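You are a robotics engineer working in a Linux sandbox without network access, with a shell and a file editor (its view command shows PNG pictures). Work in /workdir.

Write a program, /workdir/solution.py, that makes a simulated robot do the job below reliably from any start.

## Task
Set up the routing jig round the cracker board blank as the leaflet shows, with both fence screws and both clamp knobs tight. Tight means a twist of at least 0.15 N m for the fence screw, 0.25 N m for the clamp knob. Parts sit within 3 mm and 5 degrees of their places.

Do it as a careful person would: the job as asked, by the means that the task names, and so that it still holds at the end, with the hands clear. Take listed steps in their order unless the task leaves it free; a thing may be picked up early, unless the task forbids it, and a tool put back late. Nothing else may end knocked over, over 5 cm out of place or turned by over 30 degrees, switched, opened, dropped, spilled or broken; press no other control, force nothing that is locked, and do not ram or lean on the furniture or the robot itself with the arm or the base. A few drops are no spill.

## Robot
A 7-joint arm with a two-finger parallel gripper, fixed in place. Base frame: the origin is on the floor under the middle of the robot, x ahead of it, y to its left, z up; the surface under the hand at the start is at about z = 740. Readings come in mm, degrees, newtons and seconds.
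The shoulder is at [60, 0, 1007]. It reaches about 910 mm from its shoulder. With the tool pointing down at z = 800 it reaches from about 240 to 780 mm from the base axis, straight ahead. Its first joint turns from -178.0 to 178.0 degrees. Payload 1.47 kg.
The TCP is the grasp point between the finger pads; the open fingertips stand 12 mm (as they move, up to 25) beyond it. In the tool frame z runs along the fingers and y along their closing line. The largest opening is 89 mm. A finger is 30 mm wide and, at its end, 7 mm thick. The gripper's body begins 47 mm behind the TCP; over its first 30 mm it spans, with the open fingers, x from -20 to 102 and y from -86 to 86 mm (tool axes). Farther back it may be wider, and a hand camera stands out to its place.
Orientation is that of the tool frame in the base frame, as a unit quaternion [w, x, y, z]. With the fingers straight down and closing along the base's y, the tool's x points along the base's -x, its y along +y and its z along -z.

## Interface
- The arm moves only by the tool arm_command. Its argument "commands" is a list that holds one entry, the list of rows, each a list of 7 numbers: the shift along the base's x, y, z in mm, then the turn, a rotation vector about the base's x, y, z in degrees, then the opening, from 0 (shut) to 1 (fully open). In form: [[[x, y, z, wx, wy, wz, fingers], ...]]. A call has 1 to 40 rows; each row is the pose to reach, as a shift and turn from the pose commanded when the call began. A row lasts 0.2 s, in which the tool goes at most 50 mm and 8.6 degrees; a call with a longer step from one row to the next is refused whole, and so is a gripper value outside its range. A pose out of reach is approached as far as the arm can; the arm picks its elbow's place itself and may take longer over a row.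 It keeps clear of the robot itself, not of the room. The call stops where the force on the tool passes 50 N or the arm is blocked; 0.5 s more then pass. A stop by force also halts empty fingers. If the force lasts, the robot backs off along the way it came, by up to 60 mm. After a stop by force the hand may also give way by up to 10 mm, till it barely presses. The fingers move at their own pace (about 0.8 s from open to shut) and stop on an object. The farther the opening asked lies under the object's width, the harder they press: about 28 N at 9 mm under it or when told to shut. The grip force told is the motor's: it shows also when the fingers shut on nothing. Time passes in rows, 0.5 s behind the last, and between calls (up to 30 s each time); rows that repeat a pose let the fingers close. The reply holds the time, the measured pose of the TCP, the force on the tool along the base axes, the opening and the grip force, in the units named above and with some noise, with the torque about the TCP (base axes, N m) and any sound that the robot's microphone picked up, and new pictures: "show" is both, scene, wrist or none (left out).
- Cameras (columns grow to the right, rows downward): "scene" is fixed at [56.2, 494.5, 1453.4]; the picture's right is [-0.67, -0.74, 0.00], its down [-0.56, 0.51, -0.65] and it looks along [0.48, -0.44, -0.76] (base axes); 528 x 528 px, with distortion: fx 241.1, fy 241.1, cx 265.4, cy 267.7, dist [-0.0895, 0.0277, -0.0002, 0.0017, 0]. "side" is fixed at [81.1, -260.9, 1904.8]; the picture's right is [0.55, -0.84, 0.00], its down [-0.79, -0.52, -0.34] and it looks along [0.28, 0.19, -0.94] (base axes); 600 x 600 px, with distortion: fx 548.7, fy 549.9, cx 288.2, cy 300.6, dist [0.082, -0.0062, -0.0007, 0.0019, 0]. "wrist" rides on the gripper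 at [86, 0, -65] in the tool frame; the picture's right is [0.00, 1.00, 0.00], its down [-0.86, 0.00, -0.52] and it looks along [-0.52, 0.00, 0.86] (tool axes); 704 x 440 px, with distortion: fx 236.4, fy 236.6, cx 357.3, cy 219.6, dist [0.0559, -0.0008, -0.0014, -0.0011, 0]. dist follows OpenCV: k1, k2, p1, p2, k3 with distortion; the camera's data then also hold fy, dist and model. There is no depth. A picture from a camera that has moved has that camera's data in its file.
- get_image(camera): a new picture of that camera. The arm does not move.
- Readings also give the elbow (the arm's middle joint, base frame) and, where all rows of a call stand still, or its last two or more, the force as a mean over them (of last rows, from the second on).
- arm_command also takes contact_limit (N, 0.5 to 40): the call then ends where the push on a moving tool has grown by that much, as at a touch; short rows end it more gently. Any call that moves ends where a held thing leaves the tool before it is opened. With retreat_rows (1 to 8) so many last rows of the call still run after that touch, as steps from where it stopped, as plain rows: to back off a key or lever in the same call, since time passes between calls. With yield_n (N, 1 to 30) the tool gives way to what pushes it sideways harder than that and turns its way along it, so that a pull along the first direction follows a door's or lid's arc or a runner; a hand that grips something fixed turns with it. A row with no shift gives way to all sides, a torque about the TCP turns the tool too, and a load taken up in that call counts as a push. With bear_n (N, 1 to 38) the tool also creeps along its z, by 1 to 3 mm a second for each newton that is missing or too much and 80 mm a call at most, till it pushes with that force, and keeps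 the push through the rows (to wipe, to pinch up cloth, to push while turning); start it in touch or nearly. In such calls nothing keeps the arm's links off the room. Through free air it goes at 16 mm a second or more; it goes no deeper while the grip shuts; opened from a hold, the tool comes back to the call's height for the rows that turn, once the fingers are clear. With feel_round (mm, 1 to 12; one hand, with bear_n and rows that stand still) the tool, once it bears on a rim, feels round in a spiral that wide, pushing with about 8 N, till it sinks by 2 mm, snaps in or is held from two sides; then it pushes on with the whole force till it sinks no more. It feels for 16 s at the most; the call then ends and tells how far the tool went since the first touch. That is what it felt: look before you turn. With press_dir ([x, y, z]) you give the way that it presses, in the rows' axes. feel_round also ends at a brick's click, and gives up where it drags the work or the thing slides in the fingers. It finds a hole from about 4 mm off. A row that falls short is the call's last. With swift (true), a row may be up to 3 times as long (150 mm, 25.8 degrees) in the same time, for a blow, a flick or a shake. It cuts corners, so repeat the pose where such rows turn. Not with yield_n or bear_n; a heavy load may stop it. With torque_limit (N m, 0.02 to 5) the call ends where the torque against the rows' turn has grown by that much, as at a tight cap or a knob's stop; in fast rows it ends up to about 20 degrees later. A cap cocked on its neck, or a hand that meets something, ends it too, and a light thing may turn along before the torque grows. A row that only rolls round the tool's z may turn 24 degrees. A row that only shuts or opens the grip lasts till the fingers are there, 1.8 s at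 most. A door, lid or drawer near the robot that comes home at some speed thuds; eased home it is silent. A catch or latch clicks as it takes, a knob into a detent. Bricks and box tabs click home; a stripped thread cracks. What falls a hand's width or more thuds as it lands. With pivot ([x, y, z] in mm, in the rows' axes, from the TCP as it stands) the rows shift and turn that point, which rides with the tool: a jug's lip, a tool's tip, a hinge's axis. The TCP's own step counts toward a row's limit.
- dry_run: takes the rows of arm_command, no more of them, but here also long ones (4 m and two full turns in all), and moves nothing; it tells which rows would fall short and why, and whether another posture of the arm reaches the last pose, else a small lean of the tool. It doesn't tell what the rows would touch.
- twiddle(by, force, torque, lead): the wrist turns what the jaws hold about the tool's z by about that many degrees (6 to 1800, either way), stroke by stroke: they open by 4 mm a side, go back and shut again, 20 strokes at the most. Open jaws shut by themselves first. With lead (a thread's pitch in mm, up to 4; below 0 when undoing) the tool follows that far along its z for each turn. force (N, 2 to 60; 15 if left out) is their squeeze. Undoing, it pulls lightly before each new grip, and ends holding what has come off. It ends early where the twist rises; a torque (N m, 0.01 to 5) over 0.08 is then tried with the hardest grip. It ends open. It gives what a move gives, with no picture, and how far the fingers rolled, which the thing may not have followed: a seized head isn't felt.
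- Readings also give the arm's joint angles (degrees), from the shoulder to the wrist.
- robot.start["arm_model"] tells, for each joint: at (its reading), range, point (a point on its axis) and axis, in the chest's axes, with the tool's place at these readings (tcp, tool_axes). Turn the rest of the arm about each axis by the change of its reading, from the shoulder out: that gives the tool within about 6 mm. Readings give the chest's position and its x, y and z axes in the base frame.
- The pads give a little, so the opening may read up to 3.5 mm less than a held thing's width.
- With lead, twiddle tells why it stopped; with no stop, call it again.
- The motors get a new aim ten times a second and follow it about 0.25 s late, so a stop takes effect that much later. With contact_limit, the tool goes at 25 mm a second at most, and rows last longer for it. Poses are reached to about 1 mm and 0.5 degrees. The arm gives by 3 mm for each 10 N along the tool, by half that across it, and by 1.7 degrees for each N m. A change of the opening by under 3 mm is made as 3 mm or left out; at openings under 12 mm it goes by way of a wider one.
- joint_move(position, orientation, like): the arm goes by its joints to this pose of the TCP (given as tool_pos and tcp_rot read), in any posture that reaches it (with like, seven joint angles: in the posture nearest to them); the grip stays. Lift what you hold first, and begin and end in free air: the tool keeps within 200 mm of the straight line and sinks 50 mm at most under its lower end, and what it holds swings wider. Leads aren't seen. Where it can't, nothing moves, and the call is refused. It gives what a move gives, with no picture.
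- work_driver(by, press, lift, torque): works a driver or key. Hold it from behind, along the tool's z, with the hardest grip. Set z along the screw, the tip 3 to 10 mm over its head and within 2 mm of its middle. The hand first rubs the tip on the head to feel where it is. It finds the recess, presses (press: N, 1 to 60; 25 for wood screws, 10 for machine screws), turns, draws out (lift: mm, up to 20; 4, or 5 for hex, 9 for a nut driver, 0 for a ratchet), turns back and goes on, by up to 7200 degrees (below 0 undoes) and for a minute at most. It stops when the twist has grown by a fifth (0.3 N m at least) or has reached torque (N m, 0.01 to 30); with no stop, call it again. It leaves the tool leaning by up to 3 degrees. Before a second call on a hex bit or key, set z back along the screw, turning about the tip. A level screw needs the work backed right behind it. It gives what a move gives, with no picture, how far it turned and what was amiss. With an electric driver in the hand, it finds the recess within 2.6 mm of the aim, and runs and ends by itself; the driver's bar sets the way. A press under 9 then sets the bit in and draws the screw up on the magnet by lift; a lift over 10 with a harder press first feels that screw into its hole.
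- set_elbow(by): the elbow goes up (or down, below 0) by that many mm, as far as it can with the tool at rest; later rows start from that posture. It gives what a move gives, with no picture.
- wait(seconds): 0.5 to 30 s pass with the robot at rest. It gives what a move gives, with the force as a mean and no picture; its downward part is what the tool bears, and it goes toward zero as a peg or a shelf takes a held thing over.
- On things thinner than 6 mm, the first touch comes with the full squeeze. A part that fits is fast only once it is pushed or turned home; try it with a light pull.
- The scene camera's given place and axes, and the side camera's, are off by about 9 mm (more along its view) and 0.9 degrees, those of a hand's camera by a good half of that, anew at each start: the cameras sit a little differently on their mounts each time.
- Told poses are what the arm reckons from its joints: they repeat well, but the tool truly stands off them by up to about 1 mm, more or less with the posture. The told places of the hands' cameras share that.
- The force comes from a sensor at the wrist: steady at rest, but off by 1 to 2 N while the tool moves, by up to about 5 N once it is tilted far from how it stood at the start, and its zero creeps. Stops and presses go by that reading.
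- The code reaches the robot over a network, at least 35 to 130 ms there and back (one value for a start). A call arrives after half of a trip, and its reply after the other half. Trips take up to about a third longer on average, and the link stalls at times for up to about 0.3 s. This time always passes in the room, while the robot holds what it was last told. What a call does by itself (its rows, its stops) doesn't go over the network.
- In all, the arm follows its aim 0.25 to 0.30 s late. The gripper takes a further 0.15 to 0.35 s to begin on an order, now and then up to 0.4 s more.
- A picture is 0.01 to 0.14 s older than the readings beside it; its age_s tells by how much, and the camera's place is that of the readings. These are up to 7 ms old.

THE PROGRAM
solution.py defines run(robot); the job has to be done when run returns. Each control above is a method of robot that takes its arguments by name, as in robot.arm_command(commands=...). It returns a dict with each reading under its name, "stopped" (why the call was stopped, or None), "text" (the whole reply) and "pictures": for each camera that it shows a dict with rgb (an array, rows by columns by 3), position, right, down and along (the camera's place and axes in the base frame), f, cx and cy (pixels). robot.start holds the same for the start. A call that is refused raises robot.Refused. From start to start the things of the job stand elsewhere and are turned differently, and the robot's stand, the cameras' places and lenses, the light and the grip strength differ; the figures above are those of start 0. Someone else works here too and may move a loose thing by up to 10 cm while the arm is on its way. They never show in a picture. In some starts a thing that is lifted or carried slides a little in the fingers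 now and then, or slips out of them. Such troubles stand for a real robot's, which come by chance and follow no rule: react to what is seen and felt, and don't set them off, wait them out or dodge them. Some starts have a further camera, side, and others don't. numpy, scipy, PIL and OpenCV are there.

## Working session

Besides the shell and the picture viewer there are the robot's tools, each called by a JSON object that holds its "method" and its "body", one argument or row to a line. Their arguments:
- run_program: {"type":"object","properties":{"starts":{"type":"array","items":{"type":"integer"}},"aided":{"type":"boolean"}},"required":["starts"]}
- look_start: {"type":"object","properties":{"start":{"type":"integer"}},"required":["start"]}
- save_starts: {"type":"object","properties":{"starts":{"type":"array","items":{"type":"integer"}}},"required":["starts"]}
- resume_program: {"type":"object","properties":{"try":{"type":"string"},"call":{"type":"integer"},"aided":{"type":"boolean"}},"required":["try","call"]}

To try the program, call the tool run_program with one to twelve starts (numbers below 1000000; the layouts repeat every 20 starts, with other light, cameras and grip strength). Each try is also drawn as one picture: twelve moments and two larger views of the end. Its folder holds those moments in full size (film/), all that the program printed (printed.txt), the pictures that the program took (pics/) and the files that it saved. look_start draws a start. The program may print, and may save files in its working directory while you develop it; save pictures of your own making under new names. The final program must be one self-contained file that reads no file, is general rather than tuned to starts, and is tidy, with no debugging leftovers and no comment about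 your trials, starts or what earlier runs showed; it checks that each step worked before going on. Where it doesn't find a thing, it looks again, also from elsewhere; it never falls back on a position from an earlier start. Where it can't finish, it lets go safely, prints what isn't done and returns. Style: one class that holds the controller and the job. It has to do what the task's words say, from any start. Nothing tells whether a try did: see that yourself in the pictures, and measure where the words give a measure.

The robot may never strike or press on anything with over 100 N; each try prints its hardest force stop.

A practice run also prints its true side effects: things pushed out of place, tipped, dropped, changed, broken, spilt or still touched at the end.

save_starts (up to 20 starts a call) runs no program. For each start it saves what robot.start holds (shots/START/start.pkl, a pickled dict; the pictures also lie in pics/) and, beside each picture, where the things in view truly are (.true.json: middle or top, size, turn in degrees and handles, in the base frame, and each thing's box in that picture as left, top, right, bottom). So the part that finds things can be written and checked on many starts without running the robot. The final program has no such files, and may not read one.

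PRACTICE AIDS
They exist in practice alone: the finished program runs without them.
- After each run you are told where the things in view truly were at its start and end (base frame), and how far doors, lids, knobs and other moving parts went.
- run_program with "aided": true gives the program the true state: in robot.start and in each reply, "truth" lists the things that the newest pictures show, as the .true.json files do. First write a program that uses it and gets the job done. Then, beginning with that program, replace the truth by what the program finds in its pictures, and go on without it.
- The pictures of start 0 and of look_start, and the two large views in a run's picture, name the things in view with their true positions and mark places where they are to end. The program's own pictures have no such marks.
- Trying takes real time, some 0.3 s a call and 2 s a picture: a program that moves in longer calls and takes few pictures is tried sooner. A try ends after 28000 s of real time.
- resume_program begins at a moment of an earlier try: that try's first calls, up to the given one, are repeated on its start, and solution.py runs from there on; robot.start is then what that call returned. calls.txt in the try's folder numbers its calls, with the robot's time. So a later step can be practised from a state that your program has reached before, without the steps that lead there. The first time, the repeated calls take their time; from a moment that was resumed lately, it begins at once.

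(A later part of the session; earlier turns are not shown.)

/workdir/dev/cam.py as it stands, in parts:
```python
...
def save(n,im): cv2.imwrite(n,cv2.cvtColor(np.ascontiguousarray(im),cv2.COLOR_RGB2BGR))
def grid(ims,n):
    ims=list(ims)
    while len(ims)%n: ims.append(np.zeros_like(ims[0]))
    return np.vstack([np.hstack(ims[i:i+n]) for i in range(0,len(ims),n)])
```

```bash
cd /workdir; cat dev/cal2.py; cat solution.py | tail -60; head -50 all_truth.txt
```

```text
from cam import *
from base import *
import pickle
from scipy.optimize import least_squares
from scipy import ndimage as ndi
np.set_printoptions(suppress=True,linewidth=200)
for s in range(0,20,3):
    st=pickle.load(open(f'../shots/{s}/start.pkl','rb')); p=st['pictures']['wrist']; R=q2R(st['tcp_rot'])
    print(s,(R.T@(p['position']-st['tool_pos'])).round(2),p['f'],p['fy'],p['cx'],p['cy'],p['dist'])
L=[(n,r) for n,r in pickle.load(open('../runs/006_start11/log.pkl','rb')) if n[:3]=='cal']
L+=[(n,r) for n,r in pickle.load(open('../runs/003_start11/log.pkl','rb')) if n[:4]=='base']
H=np.array([(-210,-15),(210,-15),(-148.5,-15),(-90,-55.5),(90,-55.5),(-45,57),(45,57)])
def circle(p,c,r0,ins):
    c=np.array(c,float); a=np.linspace(0,2*np.pi,48,endpoint=False); e=np.c_[np.cos(a),np.sin(a),0*a]
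    g=p['rgb'].astype(np.float32); g=g[...,2] if ins else g.mean(2)
    for it,w in enumerate((4,3,1.5,1.5)):
        if ins and it<2: rr=np.arange(1,7,.1)
        else: rr=r0+np.arange(-w,w,.1)
        m=proj(p,c+e[:,None]*rr[None,:,None]).astype(np.float32)
        if m.min()<0 or m[...,0].max()>703 or m[...,1].max()>439: return None
        pr=cv2.remap(g,m[...,0],m[...,1],cv2.INTER_CUBIC)
        d=ndi.gaussian_filter1d(pr,4,axis=1,order=1,mode='nearest'); k=d.argmax(1); r=rr[k]
        f=least_squares(lambda x:x[2]+e[:,:2]@x[:2]-r,[0,0,r0],loss='cauchy',f_scale=.2)
        c[:2]+=f.x[:2]
    if np.percentile(abs(f.fun),85)>.35: return None
    return c,f.x[2]
obs=[]
for i,(n,r) in enumerate(L):
    p=r['pictures']['wrist']
    for j,(u,v) in enumerate(H):
        o=circle(p,[460+v,5-u,752],7 if j>4 else 5.6,j>4)
        if o: obs.append((i,j,proj(p,o[0]),o[1]))
print(len(obs),[np.mean([o[3] for o in obs if o[1]==j]).round(2) for j in range(7)])
def camx(p,x,intr):
    C=camR(p); q=dict(p); q['position']=p['position']+C.T@x[:3]; C2=Rot.from_rotvec(x[3:6],degrees=True).as_matrix()@C
    q['right'],q['down'],q['along']=C2
    if intr: q['f']=p['f']+x[6]; q['fy']=p['fy']+x[6]; q['cx']=p['cx']+x[7]; q['cy']=p['cy']+x[8]; q['dist']=p['dist']+np.array([x[9]*.01,0,0,0,0])
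    return q
for intr in (0,1):
  for jit in (0,1):
    def res(x):
        P=x[10:31].reshape(7,3); J=x[31:].reshape(-1,6)
        out=[]
        for i,j,uv,_ in obs:
            q=camx(L[i][1]['pictures']['wrist'],x[:10]+(np.r_[J[i],0,0,0,0] if jit else 0),intr)
            out.append(proj(q,P[j])-uv)
        return np.r_[np.ravel(out)/.15,(J/[.4,.4,.4,.08,.08,.08]).ravel(),x[6:10]*.01]
    x0=np.r_[np.zeros(10),np.c_[460+H[:,1],5-H[:,0],np.full(7,752)].ravel(),np.zeros(6*len(L))]
    f=least_squares(res,x0,loss='soft_l1')
    print(intr,jit,'rms',np.sqrt(np.mean(f.fun[:2*len(obs)]**2))*.15,f.x[:10].round(2)); P=f.x[10:31].reshape(7,3); print(np.c_[5-P[:,1],P[:,0]-460,P[:,2]].round(2).T)
    if jit and not intr: print(f.x[31:].reshape(-1,6).round(2))
        s.g=g
        return s.note(s.r.arm_command(commands=[rows],**kw))
    def fine(s,p,R=None,g=None):
        R=s.R if R is None else R
        s.move(p,R,g,hold=2)
        for i in range(3):
            if np.linalg.norm(s.p-p)<0.3: break
            s.move(p,R,hold=1)
    def pic(s,name,cam='wrist'):
        r=s.r.get_image(camera=cam)
        s.log.append((name,dict(r,state={k:v for k,v in s.last.items() if k not in('pictures','truth')})))
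        return r
    def truth(s,name):
        T=s.r.get_image(camera='scene')['truth']
        return [t for t in T if name in t['name']]
    def save(s): pickle.dump(s.log,open('log.pkl','wb'))
    def wrap(s,a): return (a+180)%360-180
    def travel(s,p,yaw,tilt=0,g=None):
        """cylindrical interpolation"""
        p=np.array(p,float); g=s.g if g is None else g
        S=np.array([60,0,0.])
        def cyl(p): d=p-S; return np.array([np.hypot(d[0],d[1]),np.degrees(np.arctan2(d[1],d[0])),d[2]])
        c0,c1=cyl(s.p),cyl(p)
        y0=np.degrees(np.arctan2(s.R[0,1],-s.R[1,1]))
        t0=np.degrees(np.arctan2(-s.R[2,0],-s.R[2,2]))
        w0=s.wrap(y0-c0[1]); w1=s.wrap(yaw-c1[1])
        j7=s.last['joint angles'][6]
        if abs(w0+j7)>180: w0-=360*np.sign(w0)
        n=int(max(1,np.ceil((abs(c1[0]-c0[0])+abs(c1[2]-c0[2])+np.radians(abs(c1[1]-c0[1]))*max(c0[0],c1[0]))/45),np.ceil((abs(w1+c1[1]-w0-c0[1])+abs(tilt-t0))/8)))
        poses=[]
        for k in range(1,n+1):
            f=k/n; c=c0+(c1-c0)*f
            poses.append((S+[c[0]*np.cos(np.radians(c[1])),c[0]*np.sin(np.radians(c[1])),c[2]],Rz(c[1]+w0+(w1-w0)*f)@Ry(t0+(tilt-t0)*f)@D))
        for i in range(0,n,20):
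            rows=[[float(x) for x in (*(q-s.p),*Rot.from_matrix(R@s.R.T).as_rotvec(degrees=True),g)] for q,R in poses[i:i+20]]
            s.note(s.r.arm_command(commands=[rows]))
        s.g=g
    def tipz(s,w): return -30+np.sqrt(55**2-(w/2-8.5)**2)
    def grip(s,w):
        s.g=float(np.clip(w/89,0,1)); return s.note(s.r.arm_command(commands=[[[0,0,0,0,0,0,s.g]]*3]))
    def guard(s,p,lim=4,step=2,**kw):
        d=np.linalg.norm(np.array(p)-s.p)
        return s.move(p,step=max(step,d/39),contact_limit=lim,**kw)
    def tr(s,name):
        T=s.r.get_image(camera='wrist')['truth']+s.r.get_image(camera='scene')['truth']
        seen=[]
        for t in T:
            x=(t['name'],t['centre'],t['yaw'],t['tilt'])
            if name in t['name'] and x not in seen: seen.append(x)
        print('TRUTH',seen)
def run(robot):
    b=B(robot)
    b.travel([450,0,1031],0)
    b.travel([420,0,870],0,0,1)
    c=np.zeros(3)
    for d in [(0,0,0)]+[(.3,0,0)]*4+[(-.3,0,0)]*4+[(0,.3,0)]*3+[(0,-.3,0)]*3+[(0,0,.3)]*3+[(0,0,-.3)]*3+[(5,5,5),(-5,-5,-5),(-5,-5,-5),(5,5,5)]:
        c=c+d
        r=b.note(robot.arm_command(commands=[[[*d,0,0,0,1]]*2],show='wrist'))
        b.log.append((c.copy(),r))
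    b.save()
== 0 [449.8, -288.1, 1031.0] [0.001, -0.001, 1.0, 0.0] [0.1, -0.1, 1006.9] ['scene', 'wrist', 'side'] [  56.2  494.5 1453.4] 241.1 236.4 (440, 704, 3)
    routing jig base [460.0, 5.0, 783.0] [464.0, 190.0, 86.0] -90.0 0 [740.0, 826.0] 
    drilled fence [349.0, 361.0, 759.0] [210.0, 52.0, 20.0] -103.0 0 [749.0, 769.0] 
    stop peg [584.0, -222.0, 754.0] [16.0, 16.0, 28.0] 113.0 0 [740.0, 768.0] 
    stop peg [275.0, -275.0, 763.0] [16.0, 16.0, 28.0] -126.0 0 [749.0, 777.0] 
    stop peg [542.0, -413.0, 763.0] [16.0, 16.0, 28.0] -47.0 0 [749.0, 777.0] 
    cracker board blank [473.0, 424.0, 759.0] [280.0, 64.0, 20.0] -95.0 0 [749.0, 769.0] 
    trough template [599.0, 414.0, 767.0] [280.0, 113.0, 12.0] -95.0 0 [761.0, 773.0] 
    heel post [304.0, -374.0, 772.0] [22.0, 21.0, 45.0] -99.0 0 [749.0, 794.0] 
    hold-down bar [450.0, -338.0, 757.0] [104.0, 28.0, 16.0] 86.0 0 [749.0, 765.0] 
    heel post [396.0, -307.0, 772.0] [22.0, 21.0, 45.0] 55.0 0 [749.0, 794.0] 
    hold-down bar [530.0, -315.0, 757.0] [104.0, 28.0, 16.0] -90.0 0 [749.0, 765.0] 
    fence screw [388.0, -537.0, 754.0] [13.0, 13.0, 34.0] -117.0 83 [744.0, 764.0] 
    clamp knob [381.0, -397.0, 762.0] [45.0, 39.0, 26.0] 13.0 0 [749.0, 775.0] 
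    clamp knob [419.0, -479.0, 762.0] [45.0, 39.0, 26.0] 23.0 0 [749.0, 775.0] 
    orange tee hex key [495.0, -470.0, 797.0] [76.0, 20.0, 96.0] -90.0 0 [749.0, 845.0] 
    second routing jig parts board [435.0, -390.0, 764.0] [300.0, 330.0, 49.0] -90.0 0 [740.0, 789.0] 
== 1 [423.0, -316.7, 1041.2] [0.0, -0.001, 1.0, 0.0] [0.1, 0.1, 1007.1] ['scene', 'wrist', 'side'] [  57.  -643.6 1454.6] 221.3 236.4 (440, 704, 3)
    routing jig base [460.0, 5.0, 783.0] [464.0, 190.0, 86.0] -90.0 0 [740.0, 826.0] 
    drilled fence [318.0, 440.0, 759.0] [210.0, 52.0, 20.0] 99.0 0 [749.0, 769.0] 
    stop peg [298.0, -358.0, 763.0] [16.0, 16.0, 28.0] 121.0 0 [749.0, 777.0] 
    stop peg [468.0, -396.0, 763.0] [16.0, 16.0, 28.0] 165.0 0 [749.0, 777.0] 
    stop peg [329.0, -423.0, 763.0] [16.0, 16.0, 28.0] -87.0 0 [749.0, 777.0] 
    cracker board blank [417.0, 414.0, 759.0] [280.0, 64.0, 20.0] -88.0 0 [749.0, 769.0] 
    trough template [543.0, 419.0, 767.0] [280.0, 113.0, 12.0] -88.0 0 [761.0, 773.0] 
    heel post [301.0, -227.0, 763.0] [22.0, 21.0, 45.0] -55.0 0 [740.0, 785.0] 
    hold-down bar [455.0, -315.0, 757.0] [104.0, 28.0, 16.0] -90.0 0 [749.0, 765.0] 
    heel post [339.0, -349.0, 772.0] [22.0, 21.0, 45.0] 58.0 0 [749.0, 794.0] 
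    hold-down bar [530.0, -315.0, 757.0] [104.0, 28.0, 16.0] -90.0 0 [749.0, 765.0] 
    fence screw [410.0, -494.0, 754.0] [13.0, 13.0, 34.0] -137.0 83 [744.0, 764.0] 
    fence screw [422.0, -523.0, 754.0] [13.0, 13.0, 34.0] -56.0 83 [744.0, 764.0] 
    clamp knob [375.0, -415.0, 762.0] [45.0, 39.0, 26.0] -90.0 0 [749.0, 775.0] 
    clamp knob [593.0, -379.0, 762.0] [45.0, 39.0, 26.0] 33.0 0 [749.0, 775.0] 
    orange tee hex key [495.0, -470.0, 797.0] [76.0, 20.0, 96.0] -90.0 0 [749.0, 845.0] 
== 2 [430.2, 313.1, 1036.7] [0.0, 0.0, 1.0, 0.0] [-0.1, 0.0, 1006.9] ['scene', 'wrist', 'side'] [ 402.9 -640.  1295.8] 233.4 236.4 (440, 704, 3)
    routing jig base [463.0, 329.0, 783.0] [464.0, 190.0, 86.0] -45.0 0 [740.0, 826.0] 
    drilled fence [64.0, 501.0, 759.0] [210.0, 52.0, 20.0] -42.0 0 [749.0, 769.0] 
    stop peg [493.0, 75.0, 754.0] [16.0, 16.0, 28.0] 28.0 0 [740.0, 768.0] 
    stop peg [806.0, 105.0, 763.0] [16.0, 16.0, 28.0] -135.0 0 [749.0, 777.0] 
    stop peg [651.0, -86.0, 763.0] [16.0, 16.0, 28.0] 23.0 0 [749.0, 777.0] 
    cracker board blank [130.0, 574.0, 759.0] [280.0, 64.0, 20.0] -42.0 0 [749.0, 769.0] 
    trough template [215.0, 667.0, 767.0] [280.0, 113.0, 12.0] -42.0 0 [761.0, 773.0] 
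    heel post [651.0, 67.0, 772.0] [22.0, 21.0, 45.0] 172.0 0 [749.0, 794.0] 
    hold-down bar [686.0, 99.0, 757.0] [104.0, 28.0, 16.0] -45.0 0 [749.0, 765.0] 
    heel post [602.0, 103.0, 772.0] [22.0, 21.0, 45.0] -50.0 0 [749.0, 794.0] 
    hold-down bar [739.0, 152.0, 757.0] [104.0, 28.0, 16.0] -45.0 0 [749.0, 765.0] 
    fence screw [679.0, -134.0, 754.0] [13.0, 13.0, 34.0] -104.0 83 [744.0, 764.0] 
    fence screw [745.0, -163.0, 751.0] [13.0, 13.0, 34.0] -82.0 110 [739.0, 764.0] 
    clamp knob [546.0, -45.0, 756.0] [45.0, 39.0, 26.0] 145.0 55 [725.0, 787.0] 
    clamp knob [774.0, -6.0, 762.0] [45.0, 39.0, 26.0] -159.0 0 [749.0, 775.0] 
```

```bash
cd /workdir; ls start0/pics shots/2/pics; python -c "
import pickle,json
st=pickle.load(open('shots/2/start.pkl','rb'))
print(st.keys()); print(st['arm_model']); print({k:v for k,v in st['pictures']['wrist'].items() if k!='rgb'}); print(st['text'])
print(open('shots/2/pics/000_scene.true.json').read()[:1800])
"
```

```text
shots/2/pics:
000_scene.json
000_scene.png
000_scene.true.json
000_side.json
000_side.png
000_side.true.json
000_wrist.json
000_wrist.png
000_wrist.true.json

start0/pics:
000_scene.json
000_scene.png
000_side.json
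000_side.png
000_wrist.json
000_wrist.png
dict_keys(['stopped', 'text', 'clock', 'tool_pos', 'tcp_rot', 'wrist_force', 'torque', 'width', 'grasp_force', 'joint angles', 'elbow', 'chest position', 'chest axes', 'pictures', 'arm_model'])
{'at': [39.37, 1.11, 0.84, 104.16, -0.02, 74.75, -139.83], 'range': [[-175.0, 175.0], [-116.0, 118.0], [-175.0, 175.0], [-3.0, 181.0], [-175.0, 175.0], [-95.0, 178.0], [-175.0, 175.0]], 'point': [[60.0, 0.0, 0.0], [60.0, 0.0, 0.0], [64.4, 3.6, 292.9], [104.5, 37.5, 291.9], [372.4, 264.0, 276.5], [372.4, 264.0, 276.5], [430.4, 313.0, 179.5]], 'axis': [[0.0, 0.0, 1.0], [-0.6344, 0.773, 0.0], [0.0149, 0.0123, 0.9998], [-0.6456, 0.7637, 0.0003], [0.7367, 0.6229, -0.2633], [-0.6457, 0.7636, 0.0], [-0.0002, -0.0002, -1.0]], 'slides': [False, False, False, False, False, False, False], 'tcp': [430.4, 313.0, 29.7], 'tool_axes': [[-1.0, -0.0007, 0.0002], [-0.0007, 1.0, -0.0002], [-0.0002, -0.0002, -1.0]]}
{'position': array([ 344.1,  313.2, 1101.4]), 'right': array([-1.e-03,  1.e+00,  2.e-04]), 'down': array([8.556e-01, 8.000e-04, 5.175e-01]), 'along': array([ 5.176e-01,  8.000e-04, -8.556e-01]), 'f': 236.4, 'cx': 357.3, 'cy': 219.6, 'fy': 236.6, 'dist': array([ 0.0559, -0.0008, -0.0014, -0.0011,  0.    ]), 'model': 'radial', 'age_s': 0.034}
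clock: 0.0
tool_pos: [430.2, 313.1, 1036.7]
tcp_rot: [0.0, 0.0, 1.0, 0.0]
wrist_force: [0.0, 0.0, 0.0]
torque: [0.0, 0.01, 0.0]
width: 88.8
grasp_force: 0.0
joint angles: [39.4, 1.1, 0.8, 104.2, 0.0, 74.8, -139.8]
elbow: [104.2, 36.9, 1299.0]
chest position: [-0.1, 0.0, 1006.9]
chest axes: [[1.0, 0.0, 0.0], [0.0, 1.0, 0.0], [0.0, 0.0, 1.0]]
{"time_s": 0.0, "things": [{"name": "routing jig base", "centre": [463.0, 329.0, 783.0], "size": [464.0, 190.0, 86.0], "yaw": -45.0, "tilt": 0, "foot_top_z": [740.0, 826.0], "box": [171, 228, 272, 275]}, {"name": "drilled fence", "centre": [64.0, 501.0, 759.0], "size": [210.0, 52.0, 20.0], "yaw": -42.0, "tilt": 0, "foot_top_z": [749.0, 769.0], "box": [118, 237, 154, 253]}, {"name": "stop peg", "centre": [493.0, 75.0, 754.0], "size": [16.0, 16.0, 28.0], "yaw": 28.0, "tilt": 0, "foot_top_z": [740.0, 768.0], "box": [234, 276, 238, 283]}, {"name": "stop peg", "centre": [806.0, 105.0, 763.0], "size": [16.0, 16.0, 28.0], "yaw": -135.0, "tilt": 0, "foot_top_z": [749.0, 777.0]}, {"name": "stop peg", "centre": [651.0, -86.0, 763.0], "size": [16.0, 16.0, 28.0], "yaw": 23.0, "tilt": 0, "foot_top_z": [749.0, 777.0], "box": [288, 291, 293, 299]}, {"name": "cracker board blank", "centre": [130.0, 574.0, 759.0], "size": [280.0, 64.0, 20.0], "yaw": -42.0, "tilt": 0, "foot_top_z": [749.0, 769.0], "box": [128, 227, 175, 245]}, {"name": "trough template", "centre": [215.0, 667.0, 767.0], "size": [280.0, 113.0, 12.0], "yaw": -42.0, "tilt": 0, "foot_top_z": [761.0, 773.0], "box": [143, 216, 193, 235]}, {"name": "heel post", "centre": [651.0, 67.0, 772.0], "size": [22.0, 21.0, 45.0], "yaw": 172.0, "tilt": 0, "foot_top_z": [749.0, 794.0], "box": [273, 263, 279, 275]}, {"name": "hold-down bar", "centre": [686.0, 99.0, 757.0], "size": [104.0, 28.0, 16.0], "yaw":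 -45.0, "tilt": 0, "foot_top_z": [749.0, 765.0], "box": [269, 261, 294, 273]}, {"name": "heel post", "centre": [602.0, 103.0, 772.0], "size": [22.0, 21.0, 45.0], "yaw": -50.0, "tilt": 0, "foot_top_z": [749.0, 794.0], "box": [258, 261, 265, 272]}, {"name": "hold-down bar", "centre": [739.0, 152.0, 757.0], "size": [104.0, 28.0, 16.0], "yaw
```

View /workdir/start0/pics/000_wrist.png

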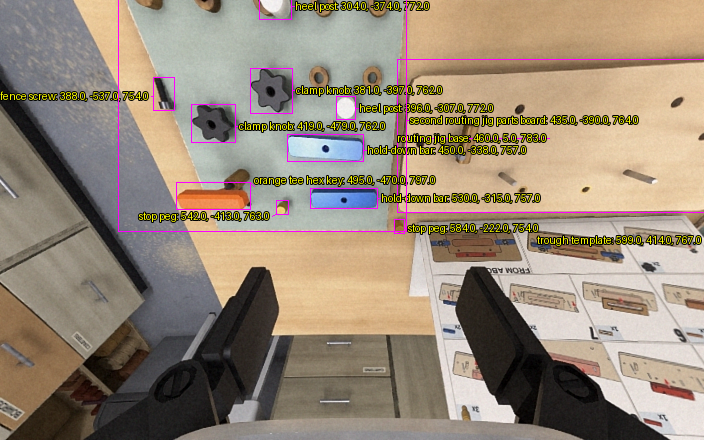

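View /workdir/start0/pics/000_scene.png

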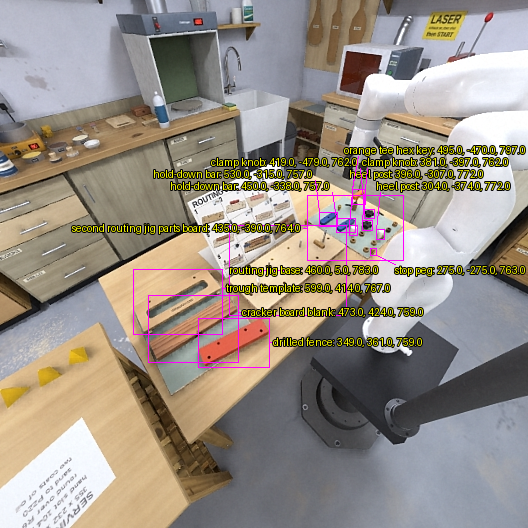

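```bash
cd /workdir; python - <<'E'
import json,glob,numpy as np
for s in range(20):
    T={}
    for f in glob.glob(f'shots/{s}/pics/*.true.json'):
        for t in json.load(open(f))['things']: T[(t['name'],tuple(t['centre']))]=t
    out=[]
    b=[t for t in T.values() if t['name']=='routing jig base'][0]
    for t in T.values():
        c=t['centre']; r=np.hypot(c[0]-60,c[1])
        if 'board' in t['name'] and 'blank' not in t['name']: continue
        if (t['tilt']>2 and not('screw' in t['name'] and t['tilt']==83)) or r>660 or r<270:
            out.append(f"{t['name'].split()[-1]} r{r:.0f} t{t['tilt']} z{c[2]:.0f}")
    print(s,b['centre'][:2],b['yaw'],len(T),out)
E
```

```text
0 [460.0, 5.0] -90.0 16 ['template r680 t0 z767']
1 [460.0, 5.0] -90.0 16 []
2 [463.0, 329.0] -45.0 16 ['peg r753 t0 z763', 'template r685 t0 z767', 'bar r696 t0 z757', 'screw r704 t110 z751', 'knob r488 t55 z756', 'knob r714 t0 z762', 'leaflet r764 t0 z873']
3 [463.0, 329.0] -45.0 16 ['peg r692 t0 z763', 'template r724 t0 z767', 'post r539 t90 z760', 'bar r706 t0 z757', 'screw r709 t83 z754', 'knob r732 t0 z762']
4 [392.0, 400.0] -45.0 15 ['template r742 t0 z767', 'post r431 t90 z751', 'bar r670 t0 z757', 'screw r701 t83 z754']
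5 [510.0, -95.0] -90.0 16 ['fence r278 t3 z755', 'bar r677 t0 z757', 'screw r761 t83 z754', 'screw r691 t0 z766', 'knob r688 t0 z762']
6 [460.0, 5.0] -90.0 16 ['template r681 t0 z767', 'knob r609 t55 z756']
7 [510.0, -45.0] -90.0 15 ['template r670 t0 z767', 'screw r674 t83 z754', 'screw r704 t83 z754', 'knob r688 t0 z762']
8 [510.0, -95.0] -90.0 16 ['bar r690 t0 z757', 'screw r784 t83 z754', 'screw r662 t82 z754', 'knob r762 t0 z762', 'key r748 t0 z797']
9 [392.0, 400.0] -45.0 16 ['fence r412 t3 z756', 'template r735 t0 z767', 'screw r721 t83 z754', 'screw r683 t83 z754']
10 [460.0, -95.0] -90.0 16 ['peg r664 t0 z763', 'knob r691 t0 z762', 'leaflet r698 t0 z873']
11 [460.0, 5.0] -90.0 16 ['peg r290 t90 z748', 'leaflet r723 t0 z873']
12 [510.0, -45.0] -90.0 16 ['template r742 t0 z767', 'post r666 t0 z772', 'screw r679 t83 z754', 'knob r680 t0 z762']
13 [428.0, 364.0] -45.0 16 ['template r732 t0 z767', 'bar r684 t0 z757', 'knob r701 t0 z762']
14 [510.0, -45.0] -90.0 16 ['knob r677 t0 z762']
15 [510.0, -145.0] -90.0 16 ['fence r308 t4 z758', 'peg r720 t0 z763', 'peg r733 t0 z763', 'bar r698 t0 z757', 'screw r707 t83 z754', 'knob r733 t0 z762']
16 [510.0, 5.0] -90.0 16 ['template r709 t0 z767', 'knob r670 t0 z762']
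17 [460.0, -95.0] -90.0 16 ['screw r730 t83 z754', 'knob r694 t0 z762', 'key r717 t0 z797']
18 [510.0, 5.0] -90.0 16 ['template r662 t0 z767', 'screw r721 t83 z754', 'key r697 t0 z797']
19 [510.0, -145.0] -90.0 16 ['peg r661 t0 z763', 'bar r698 t0 z757', 'screw r812 t83 z754', 'knob r781 t0 z762']
```

```bash
cd /workdir; ls pics | head -50; cat runs/010_start11/solution.py | sed -n '/^def run/,$p'; cat runs/009_start11/solution.py | sed -n '/^def run/,$p'
```

```text
a.png
all_scene.png
all_wrist.png
b.png
c.png
def run(robot):
    b=B(robot)
    b.move(b.p+[0,0,100],step=25)
    def pick(x,y,yaw,w,ztip,op):
        b.travel([x,y,920],yaw,0,op/89); b.move(hold=2)
        b.fine([x,y,ztip+b.tipz(w)+35],Rz(yaw)@D)
        b.guard([x,y,ztip+b.tipz(w)]); b.say('down')
        b.grip(max(0,w-12)); b.say('grip')
        b.move([x,y,920],step=20)
    def place(x,y,yaw,z0,z1,name,lim=6):
        b.travel([x,y,920],yaw); b.fine([x,y,z0],Rz(yaw)@D); b.pic(name+' over'); b.tr(name)
        b.guard([x,y,z1],lim,1.5); b.say('in'); b.tr(name)
    def free(w,name):
        b.grip(w); b.move(b.p+[0,0,60],step=20); b.pic(name); b.tr(name); b.move([b.p[0],b.p[1],920])
    pick(290,-369,-45,16,766,30); place(404.6,95,-90,806,780,'peg'); free(26,'peg')
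    pick(280,-292,0,16,766,30); place(445,153.5,0,806,780,'peg'); free(26,'peg')
    pick(415,431,-89,64,758,82); place(445,5,-90,815,790,'blank'); free(72,'blank')
    b.save()
    pick(541+37,433+.6,-89,39,762.5,56); place(460-15+41.5,5,-90,835,795,'template'); free(46,'template')
    pick(389,-354,-45,22,776,36); place(445,215,0,820,795,'post'); free(32,'post')
    pick(455,-315,-90,28,752,44); place(445,181,-90,862,810,'bar'); free(38,'bar')
    b.save()
    pick(429,-414,-14,39,762,56); place(445,181,-14,872,840,'knob',4); b.pic('knob')
    b.save()
def run(robot):
    b=B(robot)
    b.move(b.p+[0,0,1.5],g=0)
    b.grip(24); b.say('open'); b.move(b.p+[0,0,50],step=20); b.tr('screw')
    b.travel([517,50,850],-90,0,.3); b.pic('dropped')
    b.fine([517,50,825],Rz(-90)@D)
    b.guard([517,50,787+25-1]); b.say('at head'); b.pic('head')
    for i in range(4):
        b.note(robot.twiddle(by=1800,force=15,torque=.25,lead=1.25)); b.say('tw'); print(b.last['joint angles'][6]); b.tr('screw')
        b.pic(f'tw{i}')
        if 'twist' in b.last['text'] : break
    print(b.last['text'])
    b.save()
```

```bash
cd /workdir
cat > dev/collect.py <<'E'
import numpy as np, cv2, pickle
from scipy.spatial.transform import Rotation as Rot
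def q2R(q): return Rot.from_quat([q[1],q[2],q[3],q[0]]).as_matrix()
def Rz(a): return Rot.from_euler('z',a,degrees=True).as_matrix()
def Ry(a): return Rot.from_euler('y',a,degrees=True).as_matrix()
D=np.diag([1.,-1,-1]); S=np.array([60,0,1007.])
def wrap(a): return (a+180)%360-180
def az(p): return np.degrees(np.arctan2(p[1],p[0]-60))
class C:
    def __init__(s,r):
        s.r=r; s.note(r.start); s.log=[]; s.T={}; s.tr(r.start)
        s.w=-r.start['joint angles'][6]; s.tilt=0
    def tr(s,r):
        for t in r.get('truth',[]): s.T[(t['name'],tuple(t['centre']))]=t
    def note(s,r): s.last=r; s.p=np.array(r['tool_pos'],float); s.R=q2R(r['tcp_rot'])
    def reach(s,p,R):
        z=R[:,2]; w=p-247*z; d=w-S; e=d-z*(d@z); e/=np.linalg.norm(e)
        return np.linalg.norm(w-76*e-S)
    def go(s,p,yaw,tilt,name=None):
        w1=wrap(yaw-az(p)); w0=s.w
        n=int(max(1,np.ceil(np.linalg.norm(p-s.p)/45),np.ceil((abs(w1+az(p)-w0-az(s.p))+abs(tilt-s.tilt))/7.5)))
        P=[(s.p+(p-s.p)*f,Rz(az(s.p+(p-s.p)*f)+w0+(w1-w0)*f)@Ry(s.tilt+(tilt-s.tilt)*f)@D) for f in np.arange(1,n+1)/n]
        P+=[P[-1]]
        for i in range(0,len(P),20):
            rows=[[float(x) for x in (*(q-s.p),*Rot.from_matrix(R@s.R.T).as_rotvec(degrees=True),1)] for q,R in P[i:i+20]]
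            s.note(s.r.arm_command(commands=[rows],show='wrist' if name and i+20>=len(P) else 'none'))
            if s.last['stopped']: print(name,s.last['stopped'])
        s.w=w1; s.tilt=tilt
        if np.linalg.norm(s.p-p)>3: print('short',name,p.round(),s.p,round(s.reach(p,P[-1][1])))
        if name:
            s.tr(s.last); s.log.append((name,s.last))
    def pose(s,X,yaw,tilt,dist):
        R=Rz(yaw)@Ry(tilt)@D
        return X-dist*(R@[-.518,0,.856])-R@[86,0,-65],R
    def safe(s,p,R):
        pts=p+np.array([[104,25,-50],[104,-25,-50],[0,60,20],[0,-60,20],[0,86,-50],[0,-86,-50],[55,0,-250],[-55,0,-250],[0,55,-250],[0,-55,-250]])@R.T
        j=(pts-s.o)@s.J
        if pts[:,2].min()<853: return False
        bad=(abs(j[:,0])<330)&(j[:,1]>85+(pts[:,2]-740)*.577)&(pts[:,2]<1030)
        return not bad.any() and s.reach(p,R)<640 and np.hypot(p[0],p[1])>290
    def views(s,X,name,k,dist):
        c=[]
        for dy in range(-120,121,30):
            for tilt in (0,-15,-30,-45):
                for d in (dist,dist+25,dist+50):
                    p,R=s.pose(X,az(X)+dy,tilt,d)
                    if s.safe(p,R): c.append((dy,tilt,p,R@[-.518,0,.856],d)); break
        import itertools
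        def score(g):
            A=sum((np.eye(3)-np.outer(v[3],v[3]))/v[4]**2 for v in g)
            return np.trace(np.linalg.inv(A))*(1+(g[-1][0]-g[0][0])/600+sum(-v[1] for v in g)/300)
        if len(c)<k: print('no views',name); return
        g=min(itertools.combinations(c,k),key=score)
        if abs(g[0][0]-s.w)>abs(g[-1][0]-s.w): g=g[::-1]
        for v in g: s.go(v[2],az(X)+v[0],v[1],name)
def run(robot):
    c=C(robot)
    def pol(a,r,z): return np.array([60+r*np.cos(np.radians(a)),r*np.sin(np.radians(a)),z])
    order=(-15,15,45) if az(c.p)<15 else (45,15,-15)
    c.go(pol(az(c.p),340,1080),az(c.p),0)
    for a in order: c.go(pol(a,340,1080),a,-25,'find')
    b=[t for t in c.T.values() if t['name']=='routing jig base'][0]
    c.o=np.array([*b['centre'][:2],760.]); c.J=Rz(b['yaw']); yv=b['yaw']+90
    W=lambda u,v,z=0:c.o+c.J@[u,v,z]
    for u,dy,tilt in ((-110,-120,0),(110,-90,15),(-100,-50,-30),(0,0,-10),(100,50,-30),(-110,90,15),(110,120,0),(0,90,-45)):
        p,R=c.pose(W(u,-10),yv+dy,tilt,240)
        c.go(p,yv+dy,tilt,'cal')
    def survey(pts):
        for u,v in pts:
            X=W(u,v,-10)
            for tilt in (-20,-30,-40,-50):
                p,R=c.pose(X,az(X),tilt,330)
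                if c.reach(p,R)<635: break
            c.go(p,az(X),tilt,'survey')
    survey([(250,-100),(480,-100),(480,80),(300,60)])
    for t in sorted([t for t in c.T.values() if t['name'].split()[-1] in('peg','post','bar','screw','knob')],key=lambda t:az(t['centre'])):
        c.views(np.array(t['centre'],float),'close '+t['name']+str(t['centre']),2,200)
    c.go(W(100,-50,200),yv,0)
    survey([(-250,-100),(-480,-60),(-420,120)])
    for t in [t for t in c.T.values() if t['name'].split()[-1] in('fence','blank','template')]:
        c.views(np.array(t['centre'],float),'close '+t['name']+str(t['centre']),3,220)
    pickle.dump((c.log,list(c.T.values())),open('log.pkl','wb'))
E
cp dev/collect.py solution.py
```

```text
(no output)
```

{"method": "run_program", "body": {
  "starts": [2,19],
  "aided": true
}}

```text
start 2: the program ran to its end; ended at 178 s after 59 calls; force stops 0; side effects: none; picture: runs/013_start2/film.png
truly, at the start (base frame, mm): routing jig base middle [463.0, 329.0, 783.0], turned -45.0 degrees; drilled fence middle [64.0, 501.0, 759.0], turned -42.0 degrees; stop peg middle [493.0, 75.0, 754.0], turned 28.0 degrees; stop peg middle [806.0, 105.0, 763.0], turned -135.0 degrees; stop peg middle [651.0, -86.0, 763.0], turned 23.0 degrees; cracker board blank middle [130.0, 574.0, 759.0], turned -42.0 degrees; trough template middle [215.0, 667.0, 767.0], turned -42.0 degrees; heel post middle [651.0, 67.0, 772.0], turned 172.0 degrees; hold-down bar middle [686.0, 99.0, 757.0], turned -45.0 degrees; heel post middle [602.0, 103.0, 772.0], turned -50.0 degrees; hold-down bar middle [739.0, 152.0, 757.0], turned -45.0 degrees; fence screw middle [679.0, -134.0, 754.0], turned -104.0 degrees; fence screw middle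 [745.0, -163.0, 751.0], turned -82.0 degrees; clamp knob middle [546.0, -45.0, 756.0], turned 145.0 degrees; clamp knob middle [774.0, -6.0, 762.0], turned -159.0 degrees; leaflet middle [641.0, 496.0, 873.0], turned -42.0 degrees
truly, at the end (base frame, mm): routing jig base middle [463.0, 329.0, 783.0], turned -45.0 degrees; drilled fence middle [64.0, 501.0, 759.0], turned -42.0 degrees; stop peg middle [493.0, 75.0, 754.0], turned 28.0 degrees; stop peg middle [806.0, 105.0, 763.0], turned -135.0 degrees; stop peg middle [651.0, -86.0, 763.0], turned 23.0 degrees; cracker board blank middle [130.0, 574.0, 759.0], turned -42.0 degrees; trough template middle [215.0, 667.0, 767.0], turned -42.0 degrees; heel post middle [651.0, 67.0, 772.0], turned 172.0 degrees; hold-down bar middle [686.0, 99.0, 757.0], turned -45.0 degrees; heel post middle [602.0, 103.0, 772.0], turned -50.0 degrees; hold-down bar middle [739.0, 152.0, 757.0], turned -45.0 degrees; fence screw middle [679.0, -134.0, 754.0], turned -104.0 degrees; fence screw middle [745.0, -163.0, 751.0], turned -82.0 degrees; clamp knob middle [546.0, -45.0, 756.0], turned 145.0 degrees; clamp knob middle [774.0, -6.0, 762.0], turned -159.0 degrees; first routing jig parts board middle [146.0, 591.0, 750.0], turned -42.0 degrees

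start 19: the program crashed; ended at 0 s after 1 calls; force stops 0; side effects: none; picture: runs/013_start19/film.png
truly, at the start (base frame, mm): routing jig base middle [510.0, -145.0, 783.0], turned -90.0 degrees; drilled fence middle [366.0, 214.0, 759.0], turned -98.0 degrees; stop peg middle [387.0, -347.0, 754.0], turned -38.0 degrees; stop peg middle [417.0, -556.0, 763.0], turned 50.0 degrees; stop peg middle [361.0, -302.0, 754.0], turned -59.0 degrees; cracker board blank middle [476.0, 280.0, 759.0], turned -85.0 degrees; trough template middle [607.0, 260.0, 767.0], turned -90.0 degrees; heel post middle [417.0, -425.0, 772.0], turned -90.0 degrees; hold-down bar middle [505.0, -465.0, 757.0], turned -90.0 degrees; heel post middle [448.0, -492.0, 772.0], turned -109.0 degrees; hold-down bar middle [580.0, -465.0, 757.0], turned -90.0 degrees; fence screw middle [591.0, -614.0, 754.0], turned -67.0 degrees; fence screw middle [343.0, -582.0, 754.0], turned 77.0 degrees; clamp knob middle [324.0, -368.0, 753.0], turned -154.0 degrees; clamp knob middle [452.0, -676.0, 762.0], turned -125.0 degrees; first routing jig parts board middle [505.0, 260.0, 750.0], turned -90.0 degrees
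truly, at the end (base frame, mm): routing jig base middle [510.0, -145.0, 783.0], turned -90.0 degrees; drilled fence middle [366.0, 214.0, 759.0], turned -98.0 degrees; stop peg middle [387.0, -347.0, 754.0], turned -38.0 degrees; stop peg middle [417.0, -556.0, 763.0], turned 50.0 degrees; stop peg middle [361.0, -302.0, 754.0], turned -59.0 degrees; cracker board blank middle [476.0, 280.0, 759.0], turned -85.0 degrees; trough template middle [607.0, 260.0, 767.0], turned -90.0 degrees; heel post middle [417.0, -425.0, 772.0], turned -90.0 degrees; hold-down bar middle [505.0, -465.0, 757.0], turned -90.0 degrees; heel post middle [448.0, -492.0, 772.0], turned -109.0 degrees; hold-down bar middle [580.0, -465.0, 757.0], turned -90.0 degrees; fence screw middle [591.0, -614.0, 754.0], turned -67.0 degrees; fence screw middle [343.0, -582.0, 754.0], turned 77.0 degrees; clamp knob middle [324.0, -368.0, 753.0], turned -154.0 degrees; clamp knob middle [452.0, -676.0, 762.0], turned -125.0 degrees; first routing jig parts board middle [505.0, 260.0, 750.0], turned -90.0 degrees
Traceback (most recent call last):
  File "solution.py", line 60, in run
    c.go(pol(az(c.p),340,1080),az(c.p),0)
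    ~~~~^^^^^^^^^^^^^^^^^^^^^^^^^^^^^^^^^
  File "solution.py", line 26, in go
    s.note(s.r.arm_command(commands=[rows],show='wrist' if name and i+20>=len(P) else 'none'))
           ~~~~~~~~~~~~~~~^^^^^^^^^^^^^^^^^^^^^^^^^^^^^^^^^^^^^^^^^^^^^^^^^^^^^^^^^^^^^^^^^^^
Refused: row 1 steps farther than a row can; nothing moved
```

```bash
cd /workdir; ls runs; cat runs/013_start2/printed.txt; python - <<'E'
import pickle,numpy as np
for s in range(20):
    st=pickle.load(open(f'shots/{s}/start.pkl','rb')); p=st['tool_pos']
    print(s,p,st['tcp_rot'],st['joint angles'],round(np.degrees(np.arctan2(p[1],p[0]-60))))
E
```

```text
002_start11
003_start11
004_start11
005_start11
006_start11
007_start11
008_start11
009_start11
010_start11
011_start11
012_start11
013_start19
013_start2
0 [449.8, -288.1, 1031.0] [0.001, -0.001, 1.0, 0.0] [-34.0, 1.1, -2.6, 105.1, 0.1, 73.8, 143.4] -36
1 [423.0, -316.7, 1041.2] [0.0, -0.001, 1.0, 0.0] [-39.5, 0.4, -1.6, 104.2, 0.0, 75.3, 138.8] -41
2 [430.2, 313.1, 1036.7] [0.0, 0.0, 1.0, 0.0] [39.4, 1.1, 0.8, 104.2, 0.0, 74.8, -139.8] 40
3 [226.1, 377.3, 1027.0] [0.0, 0.0, 1.0, 0.0] [67.3, -12.8, -0.9, 120.5, -0.2, 72.3, -113.6] 66
4 [146.0, 386.4, 1111.8] [0.0, 0.0, 1.0, 0.0] [75.9, -15.3, 1.3, 109.0, 0.4, 86.3, -102.9] 77
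5 [454.5, -280.6, 1016.1] [0.001, -0.001, 1.0, 0.0] [-32.6, 1.2, -2.9, 107.4, 0.1, 71.3, 144.4] -35
6 [345.5, 169.1, 1008.7] [0.0, 0.001, 1.0, 0.001] [60.3, -31.7, -24.3, 136.5, -13.0, 73.3, -136.9] 31
7 [410.3, 99.0, 1112.2] [-0.001, -0.001, 1.0, 0.0] [72.2, -31.2, -40.5, 113.4, -19.6, 91.3, -144.4] 16
8 [437.8, -304.5, 1057.6] [0.0, 0.0, 1.0, 0.001] [-36.4, 1.1, -2.6, 100.7, 0.1, 78.2, 141.0] -39
9 [416.3, -62.9, 1066.3] [0.0, 0.0, 1.0, 0.0] [-86.4, -47.2, 50.9, 120.4, 34.8, 93.2, 135.7] -10
10 [456.3, -108.5, 1032.6] [0.0, -0.001, 1.0, 0.0] [-41.3, -14.4, 23.1, 119.9, 5.9, 73.5, 159.5] -15
11 [456.9, -70.9, 1048.6] [-0.001, -0.001, 1.0, 0.0] [-39.4, -16.5, 25.5, 118.7, 7.2, 76.4, 163.4] -10
12 [450.9, 104.9, 1035.1] [0.0, -0.001, 1.0, 0.0] [56.6, -18.3, -36.2, 120.5, -11.1, 74.7, -155.3] 15
13 [146.9, 390.0, 1041.3] [0.0, 0.001, 1.0, 0.0] [77.3, -15.4, 0.2, 120.7, 0.0, 74.7, -102.5] 77
14 [352.9, -329.6, 1020.1] [0.0, 0.0, 1.0, 0.0] [-47.0, -7.0, -1.3, 115.9, -0.2, 71.2, 131.8] -48
15 [391.4, -16.7, 1070.1] [-0.001, 0.0, 1.0, 0.0] [72.6, -53.2, -46.4, 123.8, -35.8, 97.3, -144.8] -3
16 [390.2, -175.2, 1110.5] [0.0, 0.0, 1.0, 0.0] [-36.6, -19.8, 6.9, 113.1, 2.3, 86.6, 149.8] -28
17 [183.7, -416.4, 1108.0] [0.0, -0.001, 1.0, 0.0] [-73.6, -8.1, 0.1, 102.6, 0.1, 85.4, 106.4] -73
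18 [439.0, -304.5, 1026.4] [0.0, 0.0, 1.0, 0.0] [-35.6, 1.5, -3.2, 105.4, 0.1, 73.2, 141.1] -39
19 [435.0, 52.6, 1042.8] [0.001, -0.001, 1.0, -0.001] [83.4, -43.0, -54.6, 121.7, -33.9, 87.3, -140.7] 8
```

```bash
cd /workdir; python - <<'E'
s=open('dev/collect.py').read()
s=s.replace("s.w=-r.start['joint angles'][6]; s.tilt=0","j=-r.start['joint angles'][6]; s.w=j+wrap(180-az(s.p)-j); s.tilt=0")
open('dev/collect.py','w').write(s)
E
cp dev/collect.py solution.py
cat > dev/m.py <<'E'
import sys,pickle,numpy as np,cv2
from cam import save,grid
L,T=pickle.load(open(sys.argv[1],'rb'))
ims=[r['pictures']['wrist']['rgb'] for n,r in L if n.startswith(sys.argv[2])]
save('/workdir/pics/a.png',grid(ims,int(sys.argv[3]) if len(sys.argv)>3 else 3))
E
cd dev; python m.py ../runs/013_start2/log.pkl survey 2
```

```text
(no output)
```

View /workdir/pics/a.png

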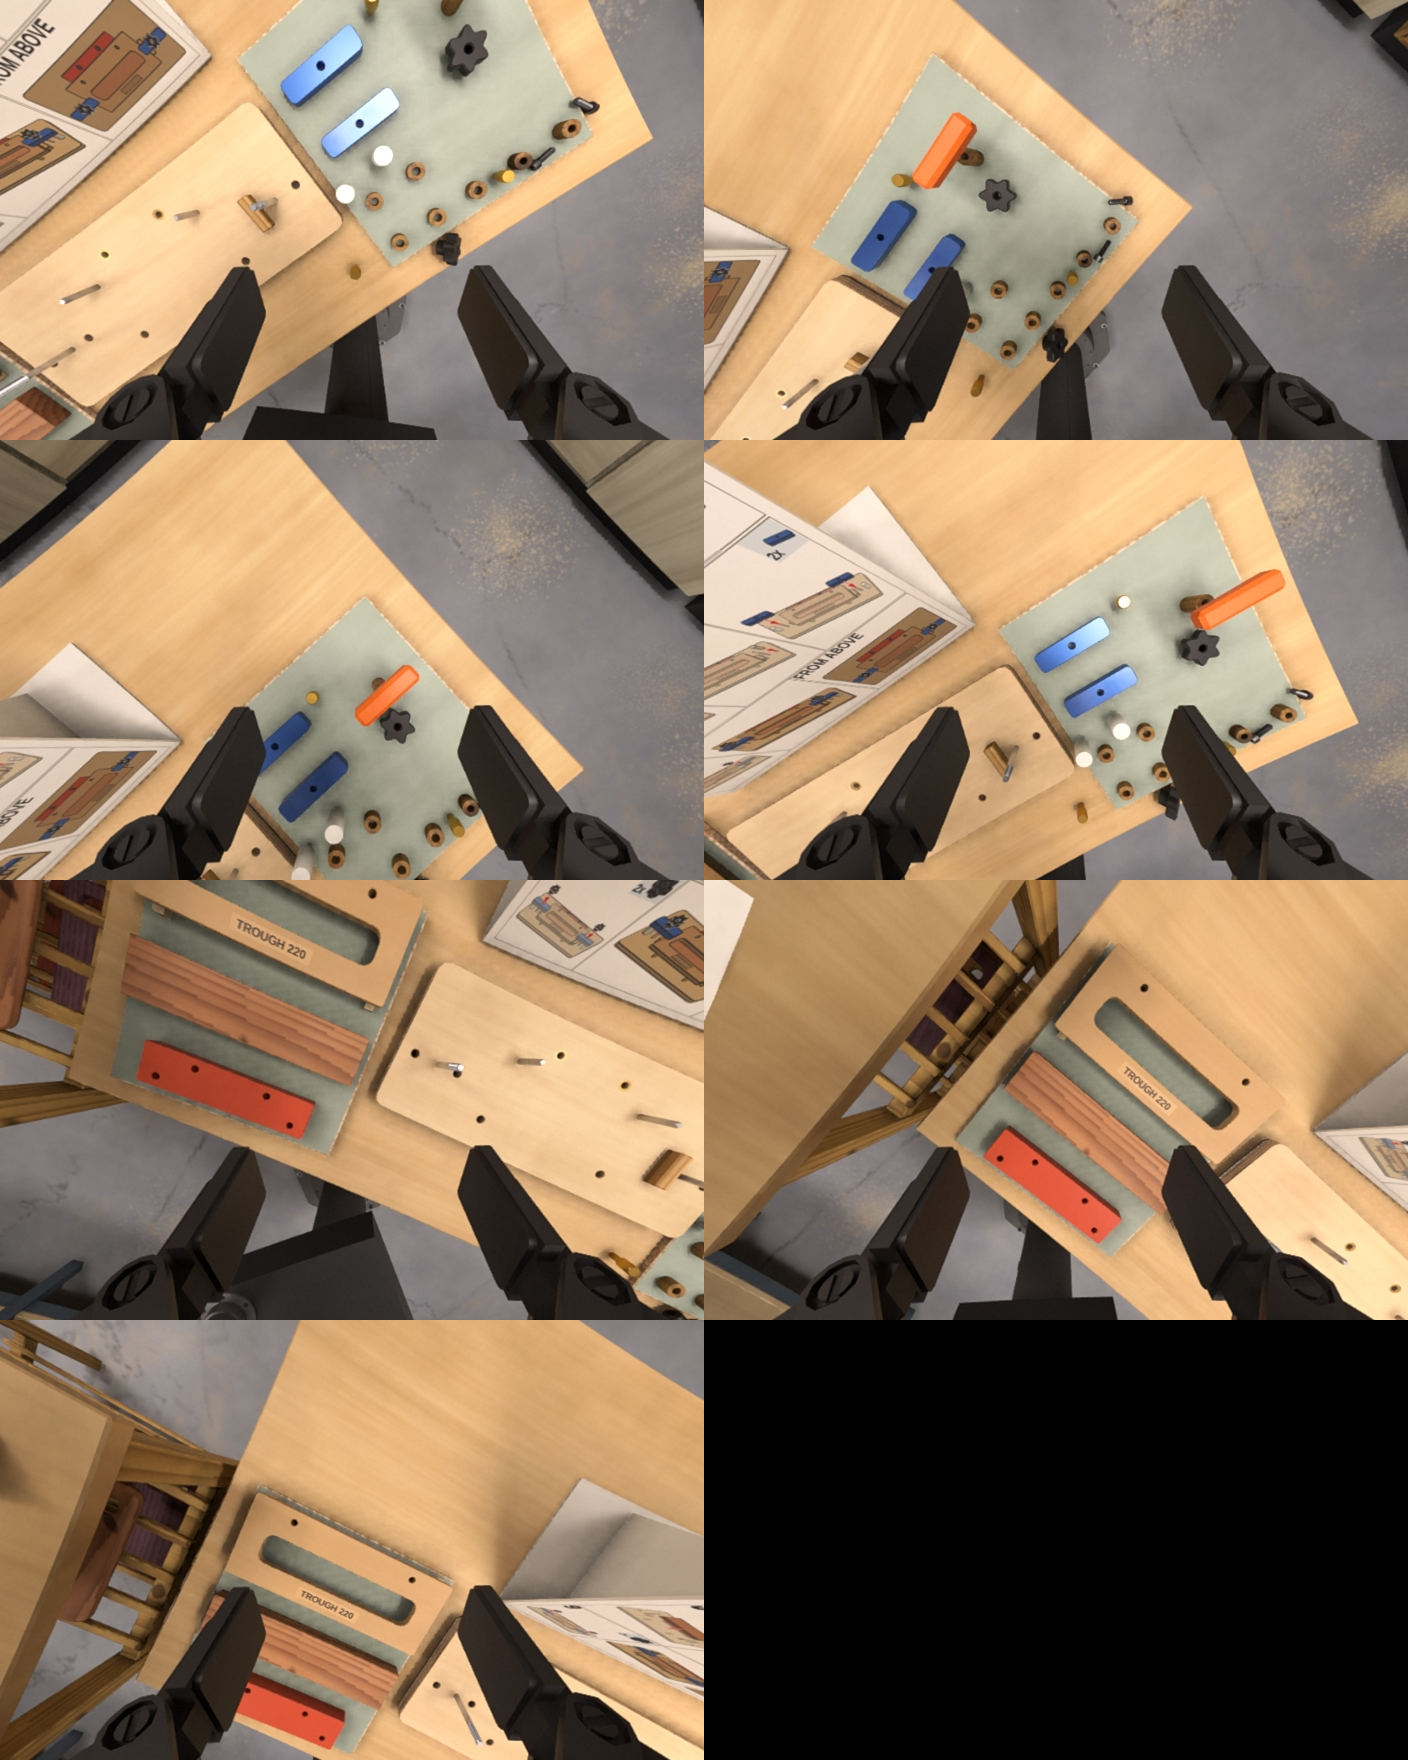

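```bash
cd /workdir; python - <<'E'
s=open('dev/collect.py').read()
s=s.replace("as_rotvec(degrees=True),1)]","as_rotvec(degrees=True),0 if name in('find','survey','cal') else .45)]")
s=s.replace("[(250,-100),(480,-100),(480,80),(300,60)]","[(230,-150),(460,-130),(460,30),(280,20)]").replace("[(-250,-100),(-480,-60),(-420,120)]","[(-250,-130),(-480,-100),(-420,60)]")
open('dev/collect.py','w').write(s)
E
cp dev/collect.py solution.py
```

```text
(no output)
```

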